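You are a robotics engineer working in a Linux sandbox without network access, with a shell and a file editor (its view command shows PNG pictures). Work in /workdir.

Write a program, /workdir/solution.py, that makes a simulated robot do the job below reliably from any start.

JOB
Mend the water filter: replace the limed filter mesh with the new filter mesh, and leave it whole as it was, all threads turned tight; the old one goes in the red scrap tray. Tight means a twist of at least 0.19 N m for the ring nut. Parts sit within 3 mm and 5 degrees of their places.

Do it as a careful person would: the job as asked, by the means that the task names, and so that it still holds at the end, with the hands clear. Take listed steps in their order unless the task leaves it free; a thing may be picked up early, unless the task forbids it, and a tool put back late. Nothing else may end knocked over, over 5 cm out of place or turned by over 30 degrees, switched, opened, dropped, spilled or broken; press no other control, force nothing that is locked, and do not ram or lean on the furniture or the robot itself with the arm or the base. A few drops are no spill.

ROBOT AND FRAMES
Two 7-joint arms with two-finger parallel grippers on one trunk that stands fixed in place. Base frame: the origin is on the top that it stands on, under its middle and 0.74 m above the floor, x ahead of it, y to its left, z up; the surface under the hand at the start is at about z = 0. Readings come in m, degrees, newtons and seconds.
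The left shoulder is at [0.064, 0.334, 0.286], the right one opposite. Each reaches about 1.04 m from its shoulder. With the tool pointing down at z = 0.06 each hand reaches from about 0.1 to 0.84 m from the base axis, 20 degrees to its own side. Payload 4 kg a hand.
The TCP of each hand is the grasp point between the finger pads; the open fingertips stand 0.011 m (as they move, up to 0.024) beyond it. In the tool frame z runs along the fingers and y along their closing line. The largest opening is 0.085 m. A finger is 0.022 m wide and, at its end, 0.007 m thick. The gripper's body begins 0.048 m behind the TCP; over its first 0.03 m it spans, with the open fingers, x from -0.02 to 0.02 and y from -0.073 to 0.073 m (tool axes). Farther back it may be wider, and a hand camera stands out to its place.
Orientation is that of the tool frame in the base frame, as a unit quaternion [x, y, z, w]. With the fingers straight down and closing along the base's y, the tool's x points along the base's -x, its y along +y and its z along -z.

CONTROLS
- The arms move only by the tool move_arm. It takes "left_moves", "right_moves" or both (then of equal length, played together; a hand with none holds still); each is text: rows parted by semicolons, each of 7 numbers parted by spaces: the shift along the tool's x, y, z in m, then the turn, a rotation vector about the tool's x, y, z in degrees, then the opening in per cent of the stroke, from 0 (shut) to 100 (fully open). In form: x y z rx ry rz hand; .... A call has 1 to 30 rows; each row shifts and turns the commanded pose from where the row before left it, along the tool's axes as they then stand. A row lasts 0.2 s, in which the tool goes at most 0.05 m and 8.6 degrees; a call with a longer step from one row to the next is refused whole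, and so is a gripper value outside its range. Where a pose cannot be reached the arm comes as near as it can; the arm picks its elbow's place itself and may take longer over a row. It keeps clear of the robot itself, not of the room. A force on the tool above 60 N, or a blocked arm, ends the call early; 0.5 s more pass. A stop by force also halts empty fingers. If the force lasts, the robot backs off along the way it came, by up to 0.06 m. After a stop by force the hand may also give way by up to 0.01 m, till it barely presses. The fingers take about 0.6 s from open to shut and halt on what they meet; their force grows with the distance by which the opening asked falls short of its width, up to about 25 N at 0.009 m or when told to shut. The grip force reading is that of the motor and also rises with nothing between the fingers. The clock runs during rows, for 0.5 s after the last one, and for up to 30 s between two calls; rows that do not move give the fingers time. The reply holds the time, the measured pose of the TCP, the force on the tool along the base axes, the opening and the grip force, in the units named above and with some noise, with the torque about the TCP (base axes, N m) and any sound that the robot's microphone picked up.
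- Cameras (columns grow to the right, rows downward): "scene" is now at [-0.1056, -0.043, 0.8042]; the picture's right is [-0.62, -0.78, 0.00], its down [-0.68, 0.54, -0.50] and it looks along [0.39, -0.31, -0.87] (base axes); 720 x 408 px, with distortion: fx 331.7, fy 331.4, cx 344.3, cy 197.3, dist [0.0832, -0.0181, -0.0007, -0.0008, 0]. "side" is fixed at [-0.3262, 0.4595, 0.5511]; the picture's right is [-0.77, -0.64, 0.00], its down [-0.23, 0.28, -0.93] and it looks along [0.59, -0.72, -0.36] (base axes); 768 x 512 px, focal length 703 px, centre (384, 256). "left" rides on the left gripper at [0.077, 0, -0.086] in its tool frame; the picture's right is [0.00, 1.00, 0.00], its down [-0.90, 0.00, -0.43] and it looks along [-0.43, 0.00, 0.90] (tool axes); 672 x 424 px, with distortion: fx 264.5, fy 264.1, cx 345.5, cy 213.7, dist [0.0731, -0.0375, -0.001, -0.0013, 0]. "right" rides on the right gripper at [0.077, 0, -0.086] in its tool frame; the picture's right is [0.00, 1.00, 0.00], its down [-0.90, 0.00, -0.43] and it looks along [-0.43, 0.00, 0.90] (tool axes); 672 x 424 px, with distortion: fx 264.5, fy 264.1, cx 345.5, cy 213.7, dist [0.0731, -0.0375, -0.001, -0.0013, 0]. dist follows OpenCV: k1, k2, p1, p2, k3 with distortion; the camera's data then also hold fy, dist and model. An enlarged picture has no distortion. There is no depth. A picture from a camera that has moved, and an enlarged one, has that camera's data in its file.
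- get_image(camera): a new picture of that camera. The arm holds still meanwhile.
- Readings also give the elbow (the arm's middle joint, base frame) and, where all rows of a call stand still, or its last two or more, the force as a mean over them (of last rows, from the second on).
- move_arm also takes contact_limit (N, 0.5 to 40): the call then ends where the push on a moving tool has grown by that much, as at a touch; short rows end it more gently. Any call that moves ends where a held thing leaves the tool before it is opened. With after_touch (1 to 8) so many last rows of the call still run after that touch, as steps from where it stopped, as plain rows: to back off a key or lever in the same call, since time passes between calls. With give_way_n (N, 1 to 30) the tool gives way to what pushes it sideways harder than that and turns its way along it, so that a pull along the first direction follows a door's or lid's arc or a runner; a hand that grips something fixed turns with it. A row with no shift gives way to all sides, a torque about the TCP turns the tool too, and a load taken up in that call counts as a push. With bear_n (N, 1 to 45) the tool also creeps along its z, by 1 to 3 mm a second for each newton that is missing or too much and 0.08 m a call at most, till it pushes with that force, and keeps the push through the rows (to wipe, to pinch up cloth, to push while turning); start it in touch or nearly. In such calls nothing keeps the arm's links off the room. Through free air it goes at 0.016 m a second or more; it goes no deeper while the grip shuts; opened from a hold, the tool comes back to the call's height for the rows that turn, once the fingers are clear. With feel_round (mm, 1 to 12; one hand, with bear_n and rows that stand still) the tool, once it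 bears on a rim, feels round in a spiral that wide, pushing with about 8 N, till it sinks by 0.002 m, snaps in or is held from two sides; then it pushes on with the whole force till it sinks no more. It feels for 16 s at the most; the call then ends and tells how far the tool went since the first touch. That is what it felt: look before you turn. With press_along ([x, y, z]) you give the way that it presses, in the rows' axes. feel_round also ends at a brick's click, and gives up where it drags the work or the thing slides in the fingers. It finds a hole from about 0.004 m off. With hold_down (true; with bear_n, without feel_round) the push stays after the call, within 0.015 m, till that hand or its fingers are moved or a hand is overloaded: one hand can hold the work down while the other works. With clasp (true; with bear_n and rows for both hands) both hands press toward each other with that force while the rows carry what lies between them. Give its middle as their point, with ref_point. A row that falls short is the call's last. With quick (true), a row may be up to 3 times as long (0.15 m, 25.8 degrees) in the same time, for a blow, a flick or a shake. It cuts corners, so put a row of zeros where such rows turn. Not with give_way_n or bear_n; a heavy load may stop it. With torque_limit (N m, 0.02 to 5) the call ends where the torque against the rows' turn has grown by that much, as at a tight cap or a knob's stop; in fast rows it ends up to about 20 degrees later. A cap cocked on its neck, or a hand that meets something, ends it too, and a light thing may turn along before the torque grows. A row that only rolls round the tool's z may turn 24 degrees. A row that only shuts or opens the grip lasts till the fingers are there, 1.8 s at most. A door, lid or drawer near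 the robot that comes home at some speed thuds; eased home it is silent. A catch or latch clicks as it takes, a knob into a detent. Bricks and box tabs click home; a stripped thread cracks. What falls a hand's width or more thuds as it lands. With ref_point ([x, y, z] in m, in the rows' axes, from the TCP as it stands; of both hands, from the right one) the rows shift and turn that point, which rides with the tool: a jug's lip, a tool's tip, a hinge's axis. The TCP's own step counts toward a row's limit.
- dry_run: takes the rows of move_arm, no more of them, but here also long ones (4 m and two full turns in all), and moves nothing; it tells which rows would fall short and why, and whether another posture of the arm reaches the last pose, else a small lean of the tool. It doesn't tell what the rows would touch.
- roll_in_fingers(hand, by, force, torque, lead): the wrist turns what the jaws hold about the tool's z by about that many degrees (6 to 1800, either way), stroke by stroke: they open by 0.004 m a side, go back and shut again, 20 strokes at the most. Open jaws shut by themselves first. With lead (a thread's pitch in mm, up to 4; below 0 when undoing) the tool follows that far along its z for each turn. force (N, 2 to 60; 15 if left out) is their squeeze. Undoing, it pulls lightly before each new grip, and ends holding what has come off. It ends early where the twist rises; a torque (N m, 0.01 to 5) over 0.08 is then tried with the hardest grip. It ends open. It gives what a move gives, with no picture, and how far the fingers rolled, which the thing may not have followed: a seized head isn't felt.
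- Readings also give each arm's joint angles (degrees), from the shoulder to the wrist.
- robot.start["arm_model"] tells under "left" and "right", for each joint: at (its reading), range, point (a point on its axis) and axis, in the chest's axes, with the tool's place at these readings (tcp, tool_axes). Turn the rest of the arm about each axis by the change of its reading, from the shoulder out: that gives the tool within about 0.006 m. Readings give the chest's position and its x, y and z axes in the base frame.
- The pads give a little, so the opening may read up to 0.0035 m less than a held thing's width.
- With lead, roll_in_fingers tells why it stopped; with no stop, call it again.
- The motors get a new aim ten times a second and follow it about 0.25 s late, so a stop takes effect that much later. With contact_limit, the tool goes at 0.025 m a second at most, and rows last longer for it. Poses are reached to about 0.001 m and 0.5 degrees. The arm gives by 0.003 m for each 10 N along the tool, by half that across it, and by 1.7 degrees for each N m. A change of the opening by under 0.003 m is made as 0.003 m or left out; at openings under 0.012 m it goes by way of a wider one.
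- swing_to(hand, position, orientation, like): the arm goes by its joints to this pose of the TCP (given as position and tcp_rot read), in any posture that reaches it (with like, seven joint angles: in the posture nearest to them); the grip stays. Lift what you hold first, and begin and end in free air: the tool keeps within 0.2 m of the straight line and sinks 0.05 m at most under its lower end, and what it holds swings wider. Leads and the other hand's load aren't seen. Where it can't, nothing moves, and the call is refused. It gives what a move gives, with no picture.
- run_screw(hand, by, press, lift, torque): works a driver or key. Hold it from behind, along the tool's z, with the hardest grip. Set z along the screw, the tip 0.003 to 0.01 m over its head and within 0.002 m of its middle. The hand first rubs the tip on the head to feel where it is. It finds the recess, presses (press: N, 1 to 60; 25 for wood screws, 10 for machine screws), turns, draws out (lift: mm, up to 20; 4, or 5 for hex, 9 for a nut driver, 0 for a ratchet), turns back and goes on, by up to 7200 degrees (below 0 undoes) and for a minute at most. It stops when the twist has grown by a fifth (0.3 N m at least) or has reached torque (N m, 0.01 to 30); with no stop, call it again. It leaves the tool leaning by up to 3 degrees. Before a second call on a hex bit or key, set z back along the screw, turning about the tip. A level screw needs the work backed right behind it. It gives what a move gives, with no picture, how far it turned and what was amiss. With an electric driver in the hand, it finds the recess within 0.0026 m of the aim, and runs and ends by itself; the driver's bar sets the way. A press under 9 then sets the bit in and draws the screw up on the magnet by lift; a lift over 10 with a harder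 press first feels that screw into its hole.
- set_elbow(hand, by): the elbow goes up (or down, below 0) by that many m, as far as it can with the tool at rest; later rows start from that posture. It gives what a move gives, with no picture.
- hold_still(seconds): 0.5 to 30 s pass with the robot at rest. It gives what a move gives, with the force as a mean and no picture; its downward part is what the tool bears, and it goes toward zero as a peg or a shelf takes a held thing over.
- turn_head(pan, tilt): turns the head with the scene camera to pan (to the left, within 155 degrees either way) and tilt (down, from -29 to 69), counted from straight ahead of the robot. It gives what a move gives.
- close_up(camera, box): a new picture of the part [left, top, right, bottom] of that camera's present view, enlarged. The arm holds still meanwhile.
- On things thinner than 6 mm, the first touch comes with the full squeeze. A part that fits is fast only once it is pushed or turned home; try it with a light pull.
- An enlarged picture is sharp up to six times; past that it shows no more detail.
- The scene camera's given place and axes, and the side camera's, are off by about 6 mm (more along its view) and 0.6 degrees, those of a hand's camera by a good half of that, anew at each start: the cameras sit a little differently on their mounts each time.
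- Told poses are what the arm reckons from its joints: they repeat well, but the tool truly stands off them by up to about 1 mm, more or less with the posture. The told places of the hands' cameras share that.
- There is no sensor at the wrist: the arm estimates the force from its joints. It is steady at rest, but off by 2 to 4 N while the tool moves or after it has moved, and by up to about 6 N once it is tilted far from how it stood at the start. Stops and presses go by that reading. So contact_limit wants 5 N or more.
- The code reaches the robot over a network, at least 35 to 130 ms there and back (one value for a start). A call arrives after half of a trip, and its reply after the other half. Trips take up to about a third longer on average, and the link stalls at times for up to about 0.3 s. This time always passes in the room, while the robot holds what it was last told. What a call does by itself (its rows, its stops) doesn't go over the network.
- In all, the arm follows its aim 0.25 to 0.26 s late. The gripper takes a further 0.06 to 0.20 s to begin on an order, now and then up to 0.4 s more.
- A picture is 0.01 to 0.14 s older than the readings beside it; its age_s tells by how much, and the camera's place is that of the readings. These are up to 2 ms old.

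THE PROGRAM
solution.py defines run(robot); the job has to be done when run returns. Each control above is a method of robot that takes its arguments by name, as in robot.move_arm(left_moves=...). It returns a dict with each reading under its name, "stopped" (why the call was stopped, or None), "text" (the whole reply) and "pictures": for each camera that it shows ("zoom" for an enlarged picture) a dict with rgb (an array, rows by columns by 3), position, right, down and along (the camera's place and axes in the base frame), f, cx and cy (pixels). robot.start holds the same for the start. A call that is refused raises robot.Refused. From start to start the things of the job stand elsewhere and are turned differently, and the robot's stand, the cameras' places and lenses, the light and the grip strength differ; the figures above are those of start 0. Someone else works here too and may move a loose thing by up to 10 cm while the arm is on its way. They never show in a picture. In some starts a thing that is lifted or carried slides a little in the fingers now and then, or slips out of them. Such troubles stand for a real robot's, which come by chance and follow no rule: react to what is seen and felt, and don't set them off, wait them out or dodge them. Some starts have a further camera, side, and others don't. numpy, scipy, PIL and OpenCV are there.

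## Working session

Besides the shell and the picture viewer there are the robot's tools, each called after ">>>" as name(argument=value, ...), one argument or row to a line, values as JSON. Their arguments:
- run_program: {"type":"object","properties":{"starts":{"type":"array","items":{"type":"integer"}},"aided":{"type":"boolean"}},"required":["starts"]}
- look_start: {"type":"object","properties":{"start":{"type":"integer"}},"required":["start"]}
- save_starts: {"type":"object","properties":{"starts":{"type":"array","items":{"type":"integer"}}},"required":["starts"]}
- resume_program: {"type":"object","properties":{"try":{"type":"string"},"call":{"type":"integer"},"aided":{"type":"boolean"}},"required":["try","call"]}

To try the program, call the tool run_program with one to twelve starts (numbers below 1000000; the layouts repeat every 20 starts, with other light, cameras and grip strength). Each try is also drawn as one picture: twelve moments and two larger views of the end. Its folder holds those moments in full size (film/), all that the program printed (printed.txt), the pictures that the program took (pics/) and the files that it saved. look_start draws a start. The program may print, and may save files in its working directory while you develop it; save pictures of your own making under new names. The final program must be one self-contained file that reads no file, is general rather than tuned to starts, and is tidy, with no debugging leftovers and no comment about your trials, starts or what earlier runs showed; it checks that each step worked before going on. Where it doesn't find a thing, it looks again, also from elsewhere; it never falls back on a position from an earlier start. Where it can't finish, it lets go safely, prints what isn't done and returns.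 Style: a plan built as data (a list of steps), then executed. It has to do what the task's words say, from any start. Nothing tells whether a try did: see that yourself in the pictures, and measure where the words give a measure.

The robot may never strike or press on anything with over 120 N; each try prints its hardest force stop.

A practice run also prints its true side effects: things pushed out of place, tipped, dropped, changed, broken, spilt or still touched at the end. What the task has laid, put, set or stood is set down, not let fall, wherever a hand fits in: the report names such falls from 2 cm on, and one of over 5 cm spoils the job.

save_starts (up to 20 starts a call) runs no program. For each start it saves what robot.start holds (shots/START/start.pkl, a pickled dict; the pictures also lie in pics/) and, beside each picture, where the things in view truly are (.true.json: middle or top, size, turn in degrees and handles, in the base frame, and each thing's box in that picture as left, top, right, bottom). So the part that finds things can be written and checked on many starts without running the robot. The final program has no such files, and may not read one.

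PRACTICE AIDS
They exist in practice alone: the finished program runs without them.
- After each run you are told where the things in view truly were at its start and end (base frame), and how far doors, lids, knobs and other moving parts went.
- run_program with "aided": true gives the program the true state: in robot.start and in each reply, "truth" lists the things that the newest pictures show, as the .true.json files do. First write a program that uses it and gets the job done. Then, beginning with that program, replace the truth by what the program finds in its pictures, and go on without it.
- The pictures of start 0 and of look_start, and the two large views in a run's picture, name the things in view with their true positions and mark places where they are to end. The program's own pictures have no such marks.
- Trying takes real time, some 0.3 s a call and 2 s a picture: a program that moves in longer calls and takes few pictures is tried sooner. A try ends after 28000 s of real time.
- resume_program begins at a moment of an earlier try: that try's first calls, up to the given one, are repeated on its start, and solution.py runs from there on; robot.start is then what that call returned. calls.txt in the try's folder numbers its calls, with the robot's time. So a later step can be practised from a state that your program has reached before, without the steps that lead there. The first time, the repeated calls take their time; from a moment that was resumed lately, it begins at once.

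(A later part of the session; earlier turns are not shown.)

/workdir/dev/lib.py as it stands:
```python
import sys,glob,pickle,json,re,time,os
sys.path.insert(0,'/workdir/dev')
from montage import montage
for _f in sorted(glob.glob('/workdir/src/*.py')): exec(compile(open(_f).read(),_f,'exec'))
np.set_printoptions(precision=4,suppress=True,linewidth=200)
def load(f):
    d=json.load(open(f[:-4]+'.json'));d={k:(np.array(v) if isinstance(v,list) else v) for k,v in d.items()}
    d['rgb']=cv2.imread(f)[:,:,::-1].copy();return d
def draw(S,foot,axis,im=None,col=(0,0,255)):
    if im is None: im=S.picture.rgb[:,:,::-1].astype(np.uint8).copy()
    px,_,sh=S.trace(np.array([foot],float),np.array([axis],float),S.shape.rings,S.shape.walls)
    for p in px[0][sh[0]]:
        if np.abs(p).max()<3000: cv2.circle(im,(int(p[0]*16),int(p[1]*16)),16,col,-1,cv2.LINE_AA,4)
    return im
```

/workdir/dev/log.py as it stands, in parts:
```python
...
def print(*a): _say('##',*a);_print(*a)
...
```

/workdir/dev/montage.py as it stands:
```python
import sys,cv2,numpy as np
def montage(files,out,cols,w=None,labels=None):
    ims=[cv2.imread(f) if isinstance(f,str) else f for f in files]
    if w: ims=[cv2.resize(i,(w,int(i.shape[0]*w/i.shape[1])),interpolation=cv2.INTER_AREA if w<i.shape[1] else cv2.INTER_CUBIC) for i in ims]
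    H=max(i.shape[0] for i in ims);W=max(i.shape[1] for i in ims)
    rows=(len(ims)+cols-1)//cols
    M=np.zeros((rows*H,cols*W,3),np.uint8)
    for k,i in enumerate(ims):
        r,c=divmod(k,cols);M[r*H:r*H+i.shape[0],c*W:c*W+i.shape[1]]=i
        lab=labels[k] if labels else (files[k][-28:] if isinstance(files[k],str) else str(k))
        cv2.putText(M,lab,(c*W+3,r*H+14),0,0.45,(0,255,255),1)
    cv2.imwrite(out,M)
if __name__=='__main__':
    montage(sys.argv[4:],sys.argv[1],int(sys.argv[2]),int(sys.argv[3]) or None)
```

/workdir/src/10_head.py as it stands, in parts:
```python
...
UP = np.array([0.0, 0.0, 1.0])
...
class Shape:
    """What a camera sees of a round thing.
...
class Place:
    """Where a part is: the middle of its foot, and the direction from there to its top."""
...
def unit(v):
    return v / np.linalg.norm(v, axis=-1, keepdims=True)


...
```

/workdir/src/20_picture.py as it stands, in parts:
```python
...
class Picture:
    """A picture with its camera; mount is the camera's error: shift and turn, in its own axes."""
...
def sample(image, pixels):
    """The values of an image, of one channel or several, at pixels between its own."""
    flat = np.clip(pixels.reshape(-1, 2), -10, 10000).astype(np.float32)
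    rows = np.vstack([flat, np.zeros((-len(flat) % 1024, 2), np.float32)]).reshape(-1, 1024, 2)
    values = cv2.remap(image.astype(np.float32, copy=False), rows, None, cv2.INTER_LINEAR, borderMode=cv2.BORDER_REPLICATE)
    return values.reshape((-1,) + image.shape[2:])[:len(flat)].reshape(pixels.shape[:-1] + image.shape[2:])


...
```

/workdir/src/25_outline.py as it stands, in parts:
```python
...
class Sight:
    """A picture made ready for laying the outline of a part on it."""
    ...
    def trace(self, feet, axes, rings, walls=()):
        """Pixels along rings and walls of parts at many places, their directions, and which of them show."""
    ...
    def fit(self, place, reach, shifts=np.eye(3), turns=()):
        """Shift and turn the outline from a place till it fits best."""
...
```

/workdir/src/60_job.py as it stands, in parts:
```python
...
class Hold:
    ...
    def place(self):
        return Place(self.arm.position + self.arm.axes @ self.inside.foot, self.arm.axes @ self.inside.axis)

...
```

>>> run_program(
  starts=[20,22,23,25,27,29,31,33,34,35,36,38],
  aided=true,
)

```text
start 20: the program ran to its end; ended at 428 s after 178 calls; force stops 0; side effects: none; picture: runs/017_start20/film.png
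truly, at the start (base frame, m): new filter mesh middle [0.35, -0.173, 0.027], turned -91.0 degrees; filter bowl middle [0.215, -0.2, 0.079], turned -90.0 degrees; ring nut middle [0.215, -0.2, 0.052], turned -90.0 degrees; limed filter mesh middle [0.215, -0.2, 0.07], turned -90.0 degrees; red scrap tray top [0.23, -0.39, 0.004], turned -90.0 degrees; leaflet middle [0.501, 0.066, 0.133], turned -84.0 degrees; filter head middle [0.215, -0.2, 0.032], turned -90.0 degrees; scrap tray middle [0.23, -0.39, 0.018], turned -90.0 degrees
truly, at the end (base frame, m): new filter mesh middle [0.215, -0.2, 0.07], turned -45.0 degrees; filter bowl middle [0.215, -0.2, 0.079], turned -92.0 degrees; ring nut middle [0.215, -0.2, 0.052], turned 151.0 degrees; limed filter mesh middle [0.231, -0.395, 0.031], turned -97.0 degrees; red scrap tray top [0.23, -0.39, 0.004], turned -90.0 degrees; leaflet middle [0.501, 0.066, 0.133], turned -84.0 degrees; scrap tray middle [0.23, -0.39, 0.018], turned -90.0 degrees; filter head middle [0.215, -0.2, 0.032], turned -89.0 degrees; parts bin middle [0.665, 0.44, 0.035], turned -91.0 degrees; flange nut middle [0.665, 0.464, 0.009], turned -93.0 degrees
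To fit the new mesh: the new filter mesh is not quite where it was thought to be; going on from there.
The filter is mended.

start 22: the program ran to its end; ended at 375 s after 178 calls; force stops 0; side effects: none; picture: runs/017_start22/film.png
truly, at the start (base frame, m): new filter mesh middle [0.292, 0.05, 0.027], turned -5.0 degrees; filter bowl middle [0.215, -0.2, 0.079], turned -90.0 degrees; ring nut middle [0.215, -0.2, 0.052], turned -90.0 degrees; limed filter mesh middle [0.215, -0.2, 0.07], turned -90.0 degrees; red scrap tray top [0.23, -0.39, 0.004], turned -90.0 degrees; leaflet middle [0.598, 0.04, 0.133], turned -95.0 degrees; scrap tray middle [0.23, -0.39, 0.018], turned -90.0 degrees; filter head middle [0.215, -0.2, 0.032], turned -90.0 degrees
truly, at the end (base frame, m): new filter mesh middle [0.214, -0.199, 0.07], turned -4.0 degrees; filter bowl middle [0.214, -0.199, 0.079], turned -91.0 degrees; ring nut middle [0.308, -0.039, 0.009], turned 30.0 degrees; limed filter mesh middle [0.229, -0.391, 0.031], turned -99.0 degrees; red scrap tray top [0.23, -0.39, 0.004], turned -90.0 degrees; scrap tray middle [0.23, -0.39, 0.018], turned -90.0 degrees; filter head middle [0.215, -0.2, 0.032], turned -90.0 degrees; leaflet middle [0.598, 0.04, 0.133], turned -95.0 degrees; parts bin middle [0.665, 0.44, 0.035], turned -91.0 degrees
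To put the ring nut on: the ring nut slipped out of the fingers; going on from there.
To put the ring nut on: the ring nut was not where it should be; going on from there.
To put the ring nut on: the ring nut has turned in the fingers; going on from there.
Stopped: the left hand finds no way to set the ring nut down. Not done: put the ring nut on; tighten the ring nut; draw the hands clear.

start 23: the program ran to its end; ended at 433 s after 175 calls; force stops 0; side effects: none; picture: runs/017_start23/film.png
truly, at the start (base frame, m): new filter mesh middle [0.304, 0.323, 0.027], turned -108.0 degrees; filter bowl middle [0.215, -0.15, 0.079], turned -90.0 degrees; ring nut middle [0.215, -0.15, 0.052], turned -90.0 degrees; limed filter mesh middle [0.215, -0.15, 0.07], turned -90.0 degrees; red scrap tray top [0.23, -0.34, 0.004], turned -90.0 degrees; scrap tray middle [0.23, -0.34, 0.018], turned -90.0 degrees; leaflet middle [0.626, 0.132, 0.133], turned -94.0 degrees; filter head middle [0.215, -0.15, 0.032], turned -90.0 degrees
truly, at the end (base frame, m): new filter mesh middle [0.215, -0.15, 0.07], turned 179.0 degrees; filter bowl middle [0.215, -0.15, 0.079], turned -89.0 degrees; ring nut middle [0.215, -0.15, 0.052], turned 150.0 degrees; limed filter mesh middle [0.228, -0.338, 0.031], turned -90.0 degrees; red scrap tray top [0.23, -0.34, 0.004], turned -90.0 degrees; leaflet middle [0.626, 0.132, 0.133], turned -94.0 degrees; scrap tray middle [0.23, -0.34, 0.018], turned -90.0 degrees; filter head middle [0.215, -0.15, 0.032], turned -90.0 degrees
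To fit the new mesh: the new filter mesh is not quite where it was thought to be; going on from there.
The filter is mended.

start 25: the program ran to its end; ended at 462 s after 186 calls; force stops 0; side effects: none; picture: runs/017_start25/film.png
truly, at the start (base frame, m): new filter mesh middle [0.195, 0.149, 0.027], turned 26.0 degrees; filter bowl middle [0.215, -0.1, 0.079], turned -90.0 degrees; ring nut middle [0.215, -0.1, 0.052], turned -90.0 degrees; limed filter mesh middle [0.215, -0.1, 0.07], turned -90.0 degrees; red scrap tray top [0.23, -0.29, 0.004], turned -90.0 degrees; leaflet middle [0.47, 0.112, 0.133], turned -86.0 degrees; scrap tray middle [0.23, -0.29, 0.018], turned -90.0 degrees; filter head middle [0.215, -0.1, 0.032], turned -90.0 degrees
truly, at the end (base frame, m): new filter mesh middle [0.215, -0.1, 0.07], turned -88.0 degrees; filter bowl middle [0.215, -0.1, 0.079], turned -89.0 degrees; ring nut middle [0.215, -0.1, 0.052], turned 152.0 degrees; limed filter mesh middle [0.233, -0.282, 0.031], turned -90.0 degrees; red scrap tray top [0.23, -0.29, 0.004], turned -90.0 degrees; leaflet middle [0.47, 0.112, 0.133], turned -86.0 degrees; scrap tray middle [0.23, -0.29, 0.018], turned -90.0 degrees
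To fit the new mesh: the new filter mesh is not quite where it was thought to be; going on from there.
The filter is mended.

start 27: the program ran to its end; ended at 413 s after 168 calls; force stops 0; side effects: none; picture: runs/017_start27/film.png
truly, at the start (base frame, m): new filter mesh middle [0.111, -0.073, 0.027], turned -113.0 degrees; filter bowl middle [0.215, -0.15, 0.079], turned -90.0 degrees; ring nut middle [0.215, -0.15, 0.052], turned -90.0 degrees; limed filter mesh middle [0.215, -0.15, 0.07], turned -90.0 degrees; red scrap tray top [0.23, -0.34, 0.004], turned -90.0 degrees; leaflet middle [0.647, 0.124, 0.133], turned -81.0 degrees; scrap tray middle [0.23, -0.34, 0.018], turned -90.0 degrees; filter head middle [0.215, -0.15, 0.032], turned -90.0 degrees
truly, at the end (base frame, m): new filter mesh middle [0.215, -0.15, 0.07], turned -110.0 degrees; filter bowl middle [0.215, -0.15, 0.079], turned -90.0 degrees; ring nut middle [0.215, -0.15, 0.052], turned 151.0 degrees; limed filter mesh middle [0.23, -0.341, 0.031], turned -89.0 degrees; red scrap tray top [0.23, -0.34, 0.004], turned -90.0 degrees; scrap tray middle [0.23, -0.34, 0.018], turned -90.0 degrees; leaflet middle [0.647, 0.124, 0.133], turned -81.0 degrees; filter head middle [0.215, -0.15, 0.032], turned -90.0 degrees
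The filter is mended.

start 29: the program ran to its end; ended at 423 s after 172 calls; force stops 0; side effects: none; picture: runs/017_start29/film.png
truly, at the start (base frame, m): new filter mesh middle [0.262, 0.029, 0.027], turned 56.0 degrees; filter bowl middle [0.215, -0.2, 0.079], turned -90.0 degrees; ring nut middle [0.215, -0.2, 0.052], turned -90.0 degrees; limed filter mesh middle [0.215, -0.2, 0.07], turned -90.0 degrees; red scrap tray top [0.23, -0.39, 0.004], turned -90.0 degrees; leaflet middle [0.637, 0.1, 0.133], turned -104.0 degrees; scrap tray middle [0.23, -0.39, 0.018], turned -90.0 degrees
truly, at the end (base frame, m): new filter mesh middle [0.215, -0.2, 0.07], turned 42.0 degrees; filter bowl middle [0.215, -0.2, 0.079], turned -90.0 degrees; ring nut middle [0.215, -0.2, 0.052], turned 151.0 degrees; limed filter mesh middle [0.231, -0.396, 0.031], turned -105.0 degrees; red scrap tray top [0.23, -0.39, 0.004], turned -90.0 degrees; scrap tray middle [0.23, -0.39, 0.018], turned -90.0 degrees; flange nut middle [0.615, 0.417, 0.009], turned -93.0 degrees; filter head middle [0.215, -0.2, 0.032], turned -90.0 degrees; leaflet middle [0.637, 0.1, 0.133], turned -104.0 degrees; flange nut middle [0.616, 0.464, 0.009], turned -87.0 degrees; parts bin middle [0.665, 0.44, 0.035], turned -91.0 degrees; flange nut middle [0.666, 0.463, 0.009], turned -93.0 degrees
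The filter is mended.

start 31: the program ran to its end; ended at 442 s after 178 calls; force stops 0; side effects: none; picture: runs/017_start31/film.png
truly, at the start (base frame, m): new filter mesh middle [0.151, 0.099, 0.027], turned -46.0 degrees; filter bowl middle [0.215, -0.2, 0.079], turned -90.0 degrees; ring nut middle [0.215, -0.2, 0.052], turned -90.0 degrees; limed filter mesh middle [0.215, -0.2, 0.07], turned -90.0 degrees; red scrap tray top [0.23, -0.39, 0.004], turned -90.0 degrees; leaflet middle [0.598, -0.012, 0.133], turned -105.0 degrees; scrap tray middle [0.23, -0.39, 0.018], turned -90.0 degrees; filter head middle [0.215, -0.2, 0.032], turned -90.0 degrees
truly, at the end (base frame, m): new filter mesh middle [0.215, -0.2, 0.07], turned -45.0 degrees; filter bowl middle [0.215, -0.2, 0.079], turned -90.0 degrees; ring nut middle [0.215, -0.2, 0.052], turned 152.0 degrees; limed filter mesh middle [0.226, -0.388, 0.031], turned -105.0 degrees; red scrap tray top [0.23, -0.39, 0.004], turned -90.0 degrees; scrap tray middle [0.23, -0.39, 0.018], turned -90.0 degrees; flange nut middle [0.615, 0.417, 0.009], turned -93.0 degrees; filter head middle [0.215, -0.2, 0.032], turned -89.0 degrees; flange nut middle [0.615, 0.465, 0.009], turned -87.0 degrees; parts bin middle [0.665, 0.44, 0.035], turned -91.0 degrees
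To fit the new mesh: the new filter mesh is not quite where it was thought to be; going on from there.
The filter is mended.

start 33: the program ran to its end; ended at 428 s after 169 calls; force stops 0; side effects: none; picture: runs/017_start33/film.png
truly, at the start (base frame, m): new filter mesh middle [0.086, 0.085, 0.027], turned 84.0 degrees; filter bowl middle [0.215, -0.1, 0.079], turned -90.0 degrees; ring nut middle [0.215, -0.1, 0.052], turned -90.0 degrees; limed filter mesh middle [0.215, -0.1, 0.07], turned -90.0 degrees; red scrap tray top [0.23, -0.29, 0.004], turned -90.0 degrees; leaflet middle [0.614, 0.087, 0.133], turned -97.0 degrees; scrap tray middle [0.23, -0.29, 0.018], turned -90.0 degrees; filter head middle [0.215, -0.1, 0.032], turned -90.0 degrees
truly, at the end (base frame, m): new filter mesh middle [0.215, -0.1, 0.07], turned 85.0 degrees; filter bowl middle [0.215, -0.1, 0.079], turned -88.0 degrees; ring nut middle [0.215, -0.1, 0.052], turned 135.0 degrees; limed filter mesh middle [0.229, -0.287, 0.031], turned -90.0 degrees; red scrap tray top [0.23, -0.29, 0.004], turned -90.0 degrees; scrap tray middle [0.23, -0.29, 0.018], turned -90.0 degrees; leaflet middle [0.614, 0.087, 0.133], turned -97.0 degrees; flange nut middle [0.615, 0.517, 0.009], turned -93.0 degrees
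The filter is mended.

start 34: the program ran to its end; ended at 421 s after 167 calls; force stops 0; side effects: none; picture: runs/017_start34/film.png
truly, at the start (base frame, m): new filter mesh middle [0.15, 0.066, 0.027], turned -50.0 degrees; filter bowl middle [0.215, -0.05, 0.079], turned -90.0 degrees; ring nut middle [0.215, -0.05, 0.052], turned -90.0 degrees; limed filter mesh middle [0.215, -0.05, 0.07], turned -90.0 degrees; red scrap tray top [0.23, -0.24, 0.004], turned -90.0 degrees; leaflet middle [0.499, 0.198, 0.133], turned -86.0 degrees; scrap tray middle [0.23, -0.24, 0.018], turned -90.0 degrees; filter head middle [0.215, -0.05, 0.032], turned -90.0 degrees
truly, at the end (base frame, m): new filter mesh middle [0.215, -0.051, 0.07], turned -43.0 degrees; filter bowl middle [0.215, -0.051, 0.079], turned -86.0 degrees; ring nut middle [0.215, -0.05, 0.052], turned 151.0 degrees; limed filter mesh middle [0.233, -0.234, 0.031], turned -90.0 degrees; red scrap tray top [0.23, -0.24, 0.004], turned -90.0 degrees; leaflet middle [0.499, 0.198, 0.133], turned -86.0 degrees; scrap tray middle [0.23, -0.24, 0.018], turned -90.0 degrees
The filter is mended.

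start 35: the program ran to its end; ended at 420 s after 172 calls; force stops 0; side effects: none; picture: runs/017_start35/film.png
truly, at the start (base frame, m): new filter mesh middle [0.188, 0.024, 0.027], turned 109.0 degrees; filter bowl middle [0.165, -0.2, 0.079], turned -90.0 degrees; ring nut middle [0.165, -0.2, 0.052], turned -90.0 degrees; limed filter mesh middle [0.165, -0.2, 0.07], turned -90.0 degrees; red scrap tray top [0.18, -0.39, 0.004], turned -90.0 degrees; leaflet middle [0.467, 0.115, 0.133], turned -74.0 degrees; scrap tray middle [0.18, -0.39, 0.018], turned -90.0 degrees; filter head middle [0.165, -0.2, 0.032], turned -90.0 degrees
truly, at the end (base frame, m): new filter mesh middle [0.165, -0.2, 0.07], turned 164.0 degrees; filter bowl middle [0.165, -0.2, 0.079], turned -89.0 degrees; ring nut middle [0.165, -0.2, 0.052], turned -177.0 degrees; limed filter mesh middle [0.184, -0.393, 0.031], turned -150.0 degrees; red scrap tray top [0.18, -0.39, 0.004], turned -90.0 degrees; leaflet middle [0.467, 0.115, 0.133], turned -74.0 degrees; flange nut middle [0.565, 0.465, 0.009], turned -87.0 degrees; parts bin middle [0.615, 0.44, 0.035], turned -91.0 degrees; flange nut middle [0.615, 0.464, 0.009], turned -93.0 degrees; scrap tray middle [0.18, -0.39, 0.018], turned -90.0 degrees; filter head middle [0.165, -0.2, 0.032], turned -89.0 degrees; hex bolt middle [0.568, 0.549, 0.01], turned -83.0 degrees
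The filter is mended.

start 36: the program ran to its end; ended at 428 s after 169 calls; force stops 0; side effects: none; picture: runs/017_start36/film.png
truly, at the start (base frame, m): new filter mesh middle [0.225, 0.023, 0.027], turned 154.0 degrees; filter bowl middle [0.165, -0.1, 0.079], turned -90.0 degrees; ring nut middle [0.165, -0.1, 0.052], turned -90.0 degrees; limed filter mesh middle [0.165, -0.1, 0.07], turned -90.0 degrees; red scrap tray top [0.18, -0.29, 0.004], turned -90.0 degrees; leaflet middle [0.479, 0.066, 0.133], turned -75.0 degrees; scrap tray middle [0.18, -0.29, 0.018], turned -90.0 degrees
truly, at the end (base frame, m): new filter mesh middle [0.165, -0.1, 0.07], turned 169.0 degrees; filter bowl middle [0.165, -0.1, 0.079], turned -90.0 degrees; ring nut middle [0.165, -0.1, 0.052], turned 166.0 degrees; limed filter mesh middle [0.176, -0.29, 0.031], turned -45.0 degrees; red scrap tray top [0.18, -0.29, 0.004], turned -90.0 degrees; leaflet middle [0.479, 0.066, 0.133], turned -75.0 degrees; scrap tray middle [0.18, -0.29, 0.018], turned -90.0 degrees; parts bin middle [0.615, 0.54, 0.035], turned -91.0 degrees
The filter is mended.

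start 38: the program ran to its end; ended at 465 s after 188 calls; force stops 0; side effects: none; picture: runs/017_start38/film.png
truly, at the start (base frame, m): new filter mesh middle [0.061, 0.242, 0.027], turned 145.0 degrees; filter bowl middle [0.215, -0.05, 0.079], turned -90.0 degrees; ring nut middle [0.215, -0.05, 0.052], turned -90.0 degrees; limed filter mesh middle [0.215, -0.05, 0.07], turned -90.0 degrees; red scrap tray top [0.23, -0.24, 0.004], turned -90.0 degrees; leaflet middle [0.502, 0.194, 0.133], turned -98.0 degrees; scrap tray middle [0.23, -0.24, 0.018], turned -90.0 degrees; filter head middle [0.215, -0.05, 0.032], turned -90.0 degrees
truly, at the end (base frame, m): new filter mesh middle [0.215, -0.05, 0.07], turned 47.0 degrees; filter bowl middle [0.215, -0.05, 0.079], turned -90.0 degrees; ring nut middle [0.215, -0.05, 0.052], turned 154.0 degrees; limed filter mesh middle [0.229, -0.235, 0.031], turned -89.0 degrees; red scrap tray top [0.23, -0.24, 0.004], turned -90.0 degrees; leaflet middle [0.502, 0.194, 0.133], turned -98.0 degrees; scrap tray middle [0.23, -0.24, 0.018], turned -90.0 degrees
The filter is mended.
```

```bash
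cd /workdir; python3 dev/sum.py runs/017_* | grep -v -e "is mended" -e "fingers rolled" -e " cpu [0-9]*\.[0-9]" | cut -c1-230; echo; sed -n '/put the ring nut on/,$p' runs/017_start22/log.txt | cut -c1-330
```

```text
===== runs/017_start20
 24 48 calib left 5 [ 0.4 -1.4 -3.2] [0.2 0.1 0. ] [ 214.7 -200.1 60. ] misfit 0.58
 40 142 ref ring nut [0. 0.3 2.9] w 58.1 err [-0.4 -0.1 2.3] tilt 0/1 [0.44, 0.44, 0.44, 0.38, 0.35]
 99 237 ## To fit the new mesh: the new filter mesh is not quite where it was thought to be; going on from there.
===== runs/017_start22
 24 48 calib left 5 [-1.3 -2.2 0.1] [-0.1 0.1 0.1] [ 215.3 -200.2 60. ] misfit 0.32
 142 312 stop move_arm stopped in row 6 (left hand): the held thing left the tool; the commanded pose is now the measured one
 148 317 SEARCH ring nut [444. -68. 0.] err [-3.2 -5.9 -0.5] tilt 0/180 {'name': 'ring nut', 'centre': [0.447, -0.062, 0.009], 'size': [0.058, 0.058, 0.017], 'yaw': 30.0, 'tilt': 180, 'foot_top_z': [0.0, 0.017]
 148 317 ## To put the ring nut on: the ring nut slipped out of the fingers; going on from there.
 155 332 SEARCH ring nut [447. -62. 0.] err [ 0.4 -0.1 -0.5] tilt 0/180 {'name': 'ring nut', 'centre': [0.447, -0.062, 0.009], 'size': [0.058, 0.058, 0.017], 'yaw': 30.0, 'tilt': 180, 'foot_top_z': [0.0, 0.017]
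 155 332 ## To put the ring nut on: the ring nut was not where it should be; going on from there.
 170 357 ## To put the ring nut on: the ring nut has turned in the fingers; going on from there.
 179 375 ## Stopped: the left hand finds no way to set the ring nut down. Not done: put the ring nut on; tighten the ring nut; draw the hands clear.
===== runs/017_start23
 25 48 calib left 5 [-2.8 3.7 0.3] [ 0.1 -0.1 -0.1] [ 215.4 -149.6 60. ] misfit 0.42
 98 241 ## To fit the new mesh: the new filter mesh is not quite where it was thought to be; going on from there.
===== runs/017_start25
 24 47 calib left 5 [-2.9 -0.6 1.6] [-0.2 0.1 0.2] [215.1 -99.6 60. ] misfit 0.44
 97 235 look l new filter mesh [195. 148. 0.] shift [-14. -17.5 0. ] err [-0.1 -0.5 0. ] tilt 0/0 [0.73, 0.73, 0.73, 0.73] cpu 1
 97 235 ## To fit the new mesh: the new filter mesh is not quite where it was thought to be; going on from there.
===== runs/017_start27
 24 46 calib left 5 [ 0.9 -1.8 -5.9] [-0. 0.1 0. ] [ 214.8 -150.2 60. ] misfit 0.53
===== runs/017_start29
 25 50 calib left 5 [-0.8 -1.4 6.4] [-0. -0.2 -0.1] [ 215. -200.3 60.1] misfit 0.43
===== runs/017_start31
 25 50 calib left 5 [ 2.3 1.7 -2.9] [0.3 0. 0.1] [ 214.9 -199.7 60. ] misfit 0.38
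 99 244 ## To fit the new mesh: the new filter mesh is not quite where it was thought to be; going on from there.
===== runs/017_start33
 23 46 calib left 5 [-2.2 -0.1 11.7] [0.1 0.4 0.2] [ 215.5 -100. 60.1] misfit 0.72
 45 157 hand ring nut [-1.3 0. 26.8] slid [0.1 0. 3.3] lean -1.2 err [-0.4 0.7 1.3] tilt 1/0 [0.75, 0.75, 0.75, 0.75, 0.75]
 149 326 hand ring nut [ 0.6 0. 28.5] slid [0.7 0. 5.1] lean -1.3 err [-0.2 0.6 -0.3] tilt 2/1 [0.73, 0.73, 0.73, 0.73, 0.73]
===== runs/017_start34
 24 47 calib left 5 [-0.7 -0.6 1.3] [ 0.3 -0. -0. ] [214.3 -50.3 60. ] misfit 0.62
===== runs/017_start35
 24 49 calib left 5 [ 2.4 -0.3 5.8] [-0. -0.1 -0.1] [ 164.2 -200.8 60. ] misfit 0.55
 28 53 look l ring nut [ 164. -201. 42.] shift [-0.1 -0.2 -0.5] err [-0.9 -1. -1. ] tilt 0/0 [0.44] cpu 0
===== runs/017_start36
 24 48 calib left 5 [ 0.6 -1.7 1.9] [-0. -0.3 -0.1] [ 164. -100.3 60. ] misfit 0.39
 127 292 hand filter bowl [ 0.5 0. 45.6] slid [0.4 0. 0.1] lean -0.2 err [-1. -0.1 0.2] tilt 0/0 [0.44, 0.44, 0.33, 0.35, 0.29]
===== runs/017_start38
 24 48 calib left 5 [4. 1.1 3. ] [-0.1 0.2 0. ] [214.8 -50.2 60. ] misfit 0.36
 46 158 hand ring nut [ 0.1 0. 26.5] slid [0.6 0. 3. ] lean -0.1 err [-0.1 -0.3 2. ] tilt 0/1 [0.75, 0.75, 0.75, 0.75, 0.47]

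 130   292 == put the ring nut on
 134   297 look l ring nut [340. -69.   0.] shift [-0.   0.5  0. ] err [ 0.1 -0.3 -0.5] tilt 0/0 [0.72, 0.72, 0.72, 0.29] cpu 1
 140   307 ref  ring nut [-1.2 -0.2  2.1] w 57.9 err [ 0.1 -0.3 -0.5] tilt 0/0 [0.75, 0.75, 0.75, 0.75, 0.75]
 142   312 stop move_arm stopped in row 6 (left hand): the held thing left the tool; the commanded pose is now the measured one
 148   317 SEARCH ring nut [444. -68.   0.] err [-3.2 -5.9 -0.5] tilt 0/180 {'name': 'ring nut', 'centre': [0.447, -0.062, 0.009], 'size': [0.058, 0.058, 0.017], 'yaw': 30.0, 'tilt': 180, 'foot_top_z': [0.0, 0.017]} [0.0, 0.69, 0.69, 0.69, 0.69] cpu 1
 148   317 ## To put the ring nut on: the ring nut slipped out of the fingers; going on from there.
 155   332 SEARCH ring nut [447. -62.   0.] err [ 0.4 -0.1 -0.5] tilt 0/180 {'name': 'ring nut', 'centre': [0.447, -0.062, 0.009], 'size': [0.058, 0.058, 0.017], 'yaw': 30.0, 'tilt': 180, 'foot_top_z': [0.0, 0.017]} [0.0, 0.72, 0.72, 0.55, 0.72] cpu 1
 155   332 ## To put the ring nut on: the ring nut was not where it should be; going on from there.
 160   341 look l ring nut [444. -63.   0.] shift [-3.  -0.8  0. ] err [-2.7 -0.9 -0.5] tilt 0/180 [0.59, 0.58, 0.78, 0.59] cpu 1
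 166   351 ref  ring nut [-11.8   0.2  12.1] w 57.6 err [-2.7 -0.9 -0.5] tilt 0/180 [0.52, 0.69, 0.69, 0.69, 0.67]
 170   357 ## To put the ring nut on: the ring nut has turned in the fingers; going on from there.
 173   365 touch z 0.0284
 179   375 ## Stopped: the left hand finds no way to set the ring nut down. Not done: put the ring nut on; tighten the ring nut; draw the hands clear.
 179   375 cpu 36.097355077
```

```bash
cd /workdir && python3 - <<'EOF'
exec(open('dev/lib.py').read())
L=pickle.load(open('runs/017_start22/log.pkl','rb'))
es=[e for e in L if e['n']>=133]
montage([np.asarray(e['pic']['rgb'])[:,:,::-1].copy() for e in es],'view/a.png',3,labels=['%d %s'%(e['n'],e['tag']) for e in es])
for e in es: print(e['n'],[ (t['centre'],t['tilt']) for t in e['truth'] if t['name']=='ring nut'],e['tool']['left'][0])
EOF
sed -n 138,146p runs/017_start22/calls.txt
```

```text
133 [([0.34, -0.069, 0.009], 0)] [ 0.3397 -0.0688  0.0933]
139 [([0.34, -0.069, 0.009], 0)] [ 0.34   -0.0691  0.0229]
147 [([0.447, -0.062, 0.009], 180)] [ 0.3335 -0.0798  0.1898]
151 [([0.447, -0.062, 0.009], 180)] [ 0.403  -0.0681  0.081 ]
154 [([0.447, -0.062, 0.009], 180)] [ 0.3871 -0.0108  0.1724]
159 [([0.447, -0.062, 0.009], 180)] [ 0.3993 -0.0745  0.0729]
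165 [([0.447, -0.062, 0.009], 180)] [ 0.4447 -0.0628  0.0233]
169 [([0.313, -0.038, 0.038], 180)] [ 0.3102 -0.0389  0.0529]
138 307.3 s move_arm
139 307.4 s close_up
140 310.6 s move_arm
141 310.7 s dry_run
142 312.4 s move_arm
143 314.2 s move_arm
144 315.5 s move_arm
145 315.6 s dry_run
146 317.2 s move_arm
```

View /workdir/view/a.png

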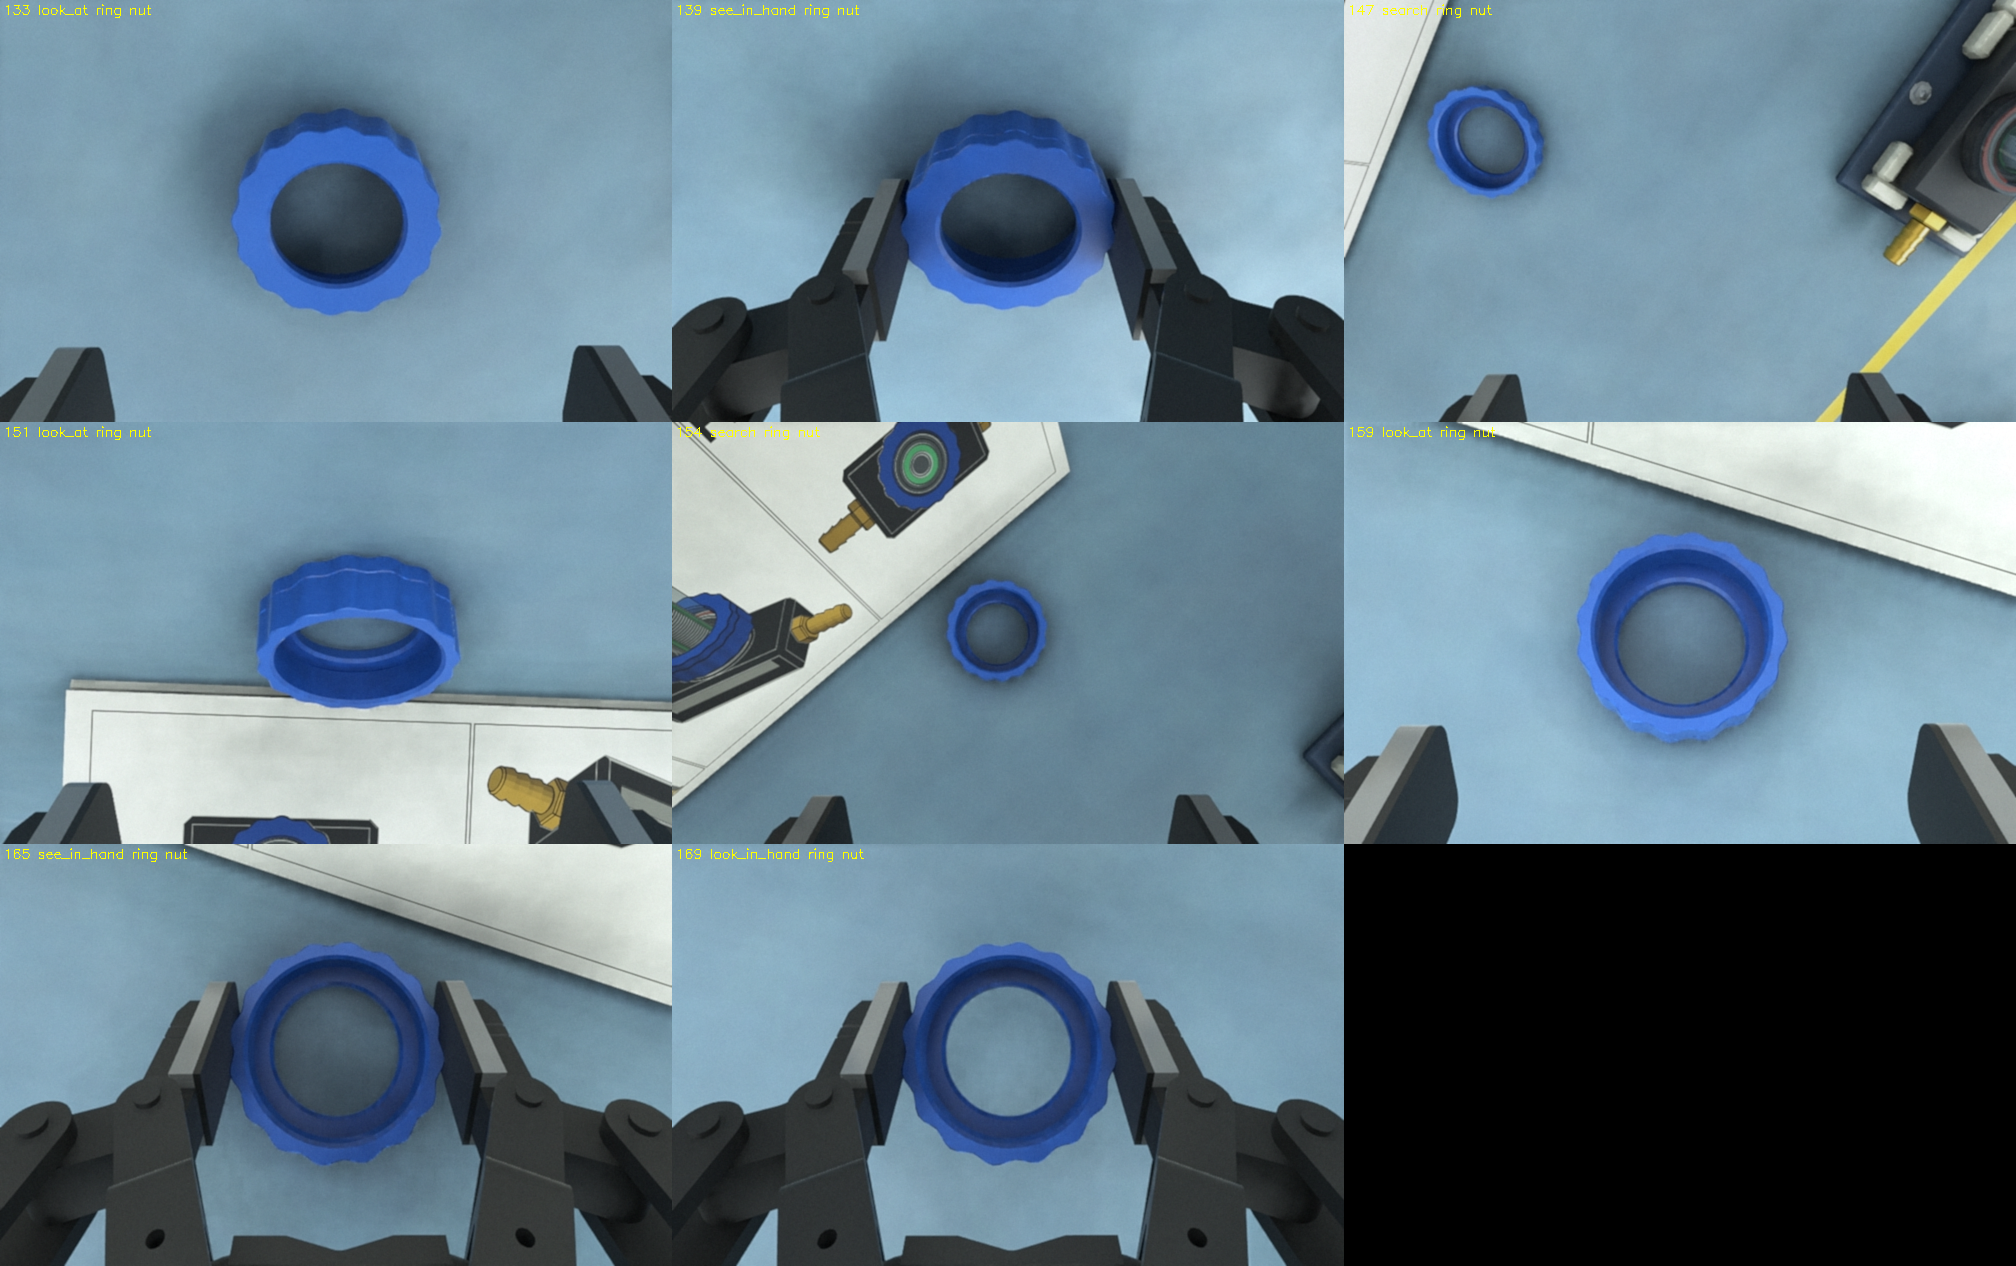

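```bash
cd /workdir && cat > dev/t9.py <<'EOF'
exec(open('dev/lib.py').read())
np.set_printoptions(legacy='1.25')
L={e['n']:e for e in pickle.load(open('runs/017_start22/log.pkl','rb'))}
rs=np.arange(.014,.031,.0001);hs=np.arange(-.002,.020,.0002)
sh=Shape('blue',rings=((.0282,0,-1,1),(.0245,0,-1,0),(.0282,.017,1,1)))
acc=0;ims=[]
for n in(151,159,165,154):
    e=L[n];c=np.array({t['name']:t for t in e['truth']}['ring nut']['centre'])
    P=Picture(e['pic'],e['mount']['left']);S=Sight(P,sh)
    f=S.fit(Place(c*(1,1,0)+.017*UP,-UP),.001);print(n,(f.place.foot-c)*1e3,f.match)
    F=cv2.GaussianBlur(S.edges,(0,0),.8)*2
    rings=[(r,h,-1,1) for h in hs for r in rs]
    px,on,s=S.trace(f.place.foot[None],-UP[None],rings)
    nr=-(unit(on)@[1,1j])**2;ff=sample(F,px);a=np.tanh(ff[...,0]*nr.real+ff[...,1]*nr.imag)
    m=a.reshape(len(hs),len(rs),-1).mean(-1);acc=acc+m/4
    ims.append(cv2.resize(cv2.applyColorMap(np.clip(m*300,0,255).astype(np.uint8),cv2.COLORMAP_JET),(510,440),interpolation=0))
mx=(acc==ndimage.maximum_filter(acc,5))&(acc>.25)
print(sorted([(round(acc[i,j],2),round(rs[j]*1e3,1),round(hs[i]*1e3,1)) for i,j in np.argwhere(mx)],reverse=True)[:12])
EOF
python3 dev/t9.py
```

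```text
151 [ 1.8806 -0.1094  6.6847] 0.694499844481893
159 [ 0.431  -0.1476  8.5823] 0.7060895195270822
165 [1.1928 0.1261 7.4641] 0.6706620724181787
154 [ 1.0213 -0.4816  3.8393] 0.7996387342005973
[(0.58, 23.6, 1.0), (0.57, 24.5, 0.0), (0.56, 18.3, 13.0), (0.5, 18.6, 16.2), (0.46, 24.0, 3.0), (0.45, 19.3, 11.6), (0.45, 18.2, 11.2), (0.42, 24.7, 1.6), (0.41, 18.8, 9.2), (0.4, 18.7, 8.2), (0.4, 17.8, 7.6), (0.37, 28.5, 0.4)]
```

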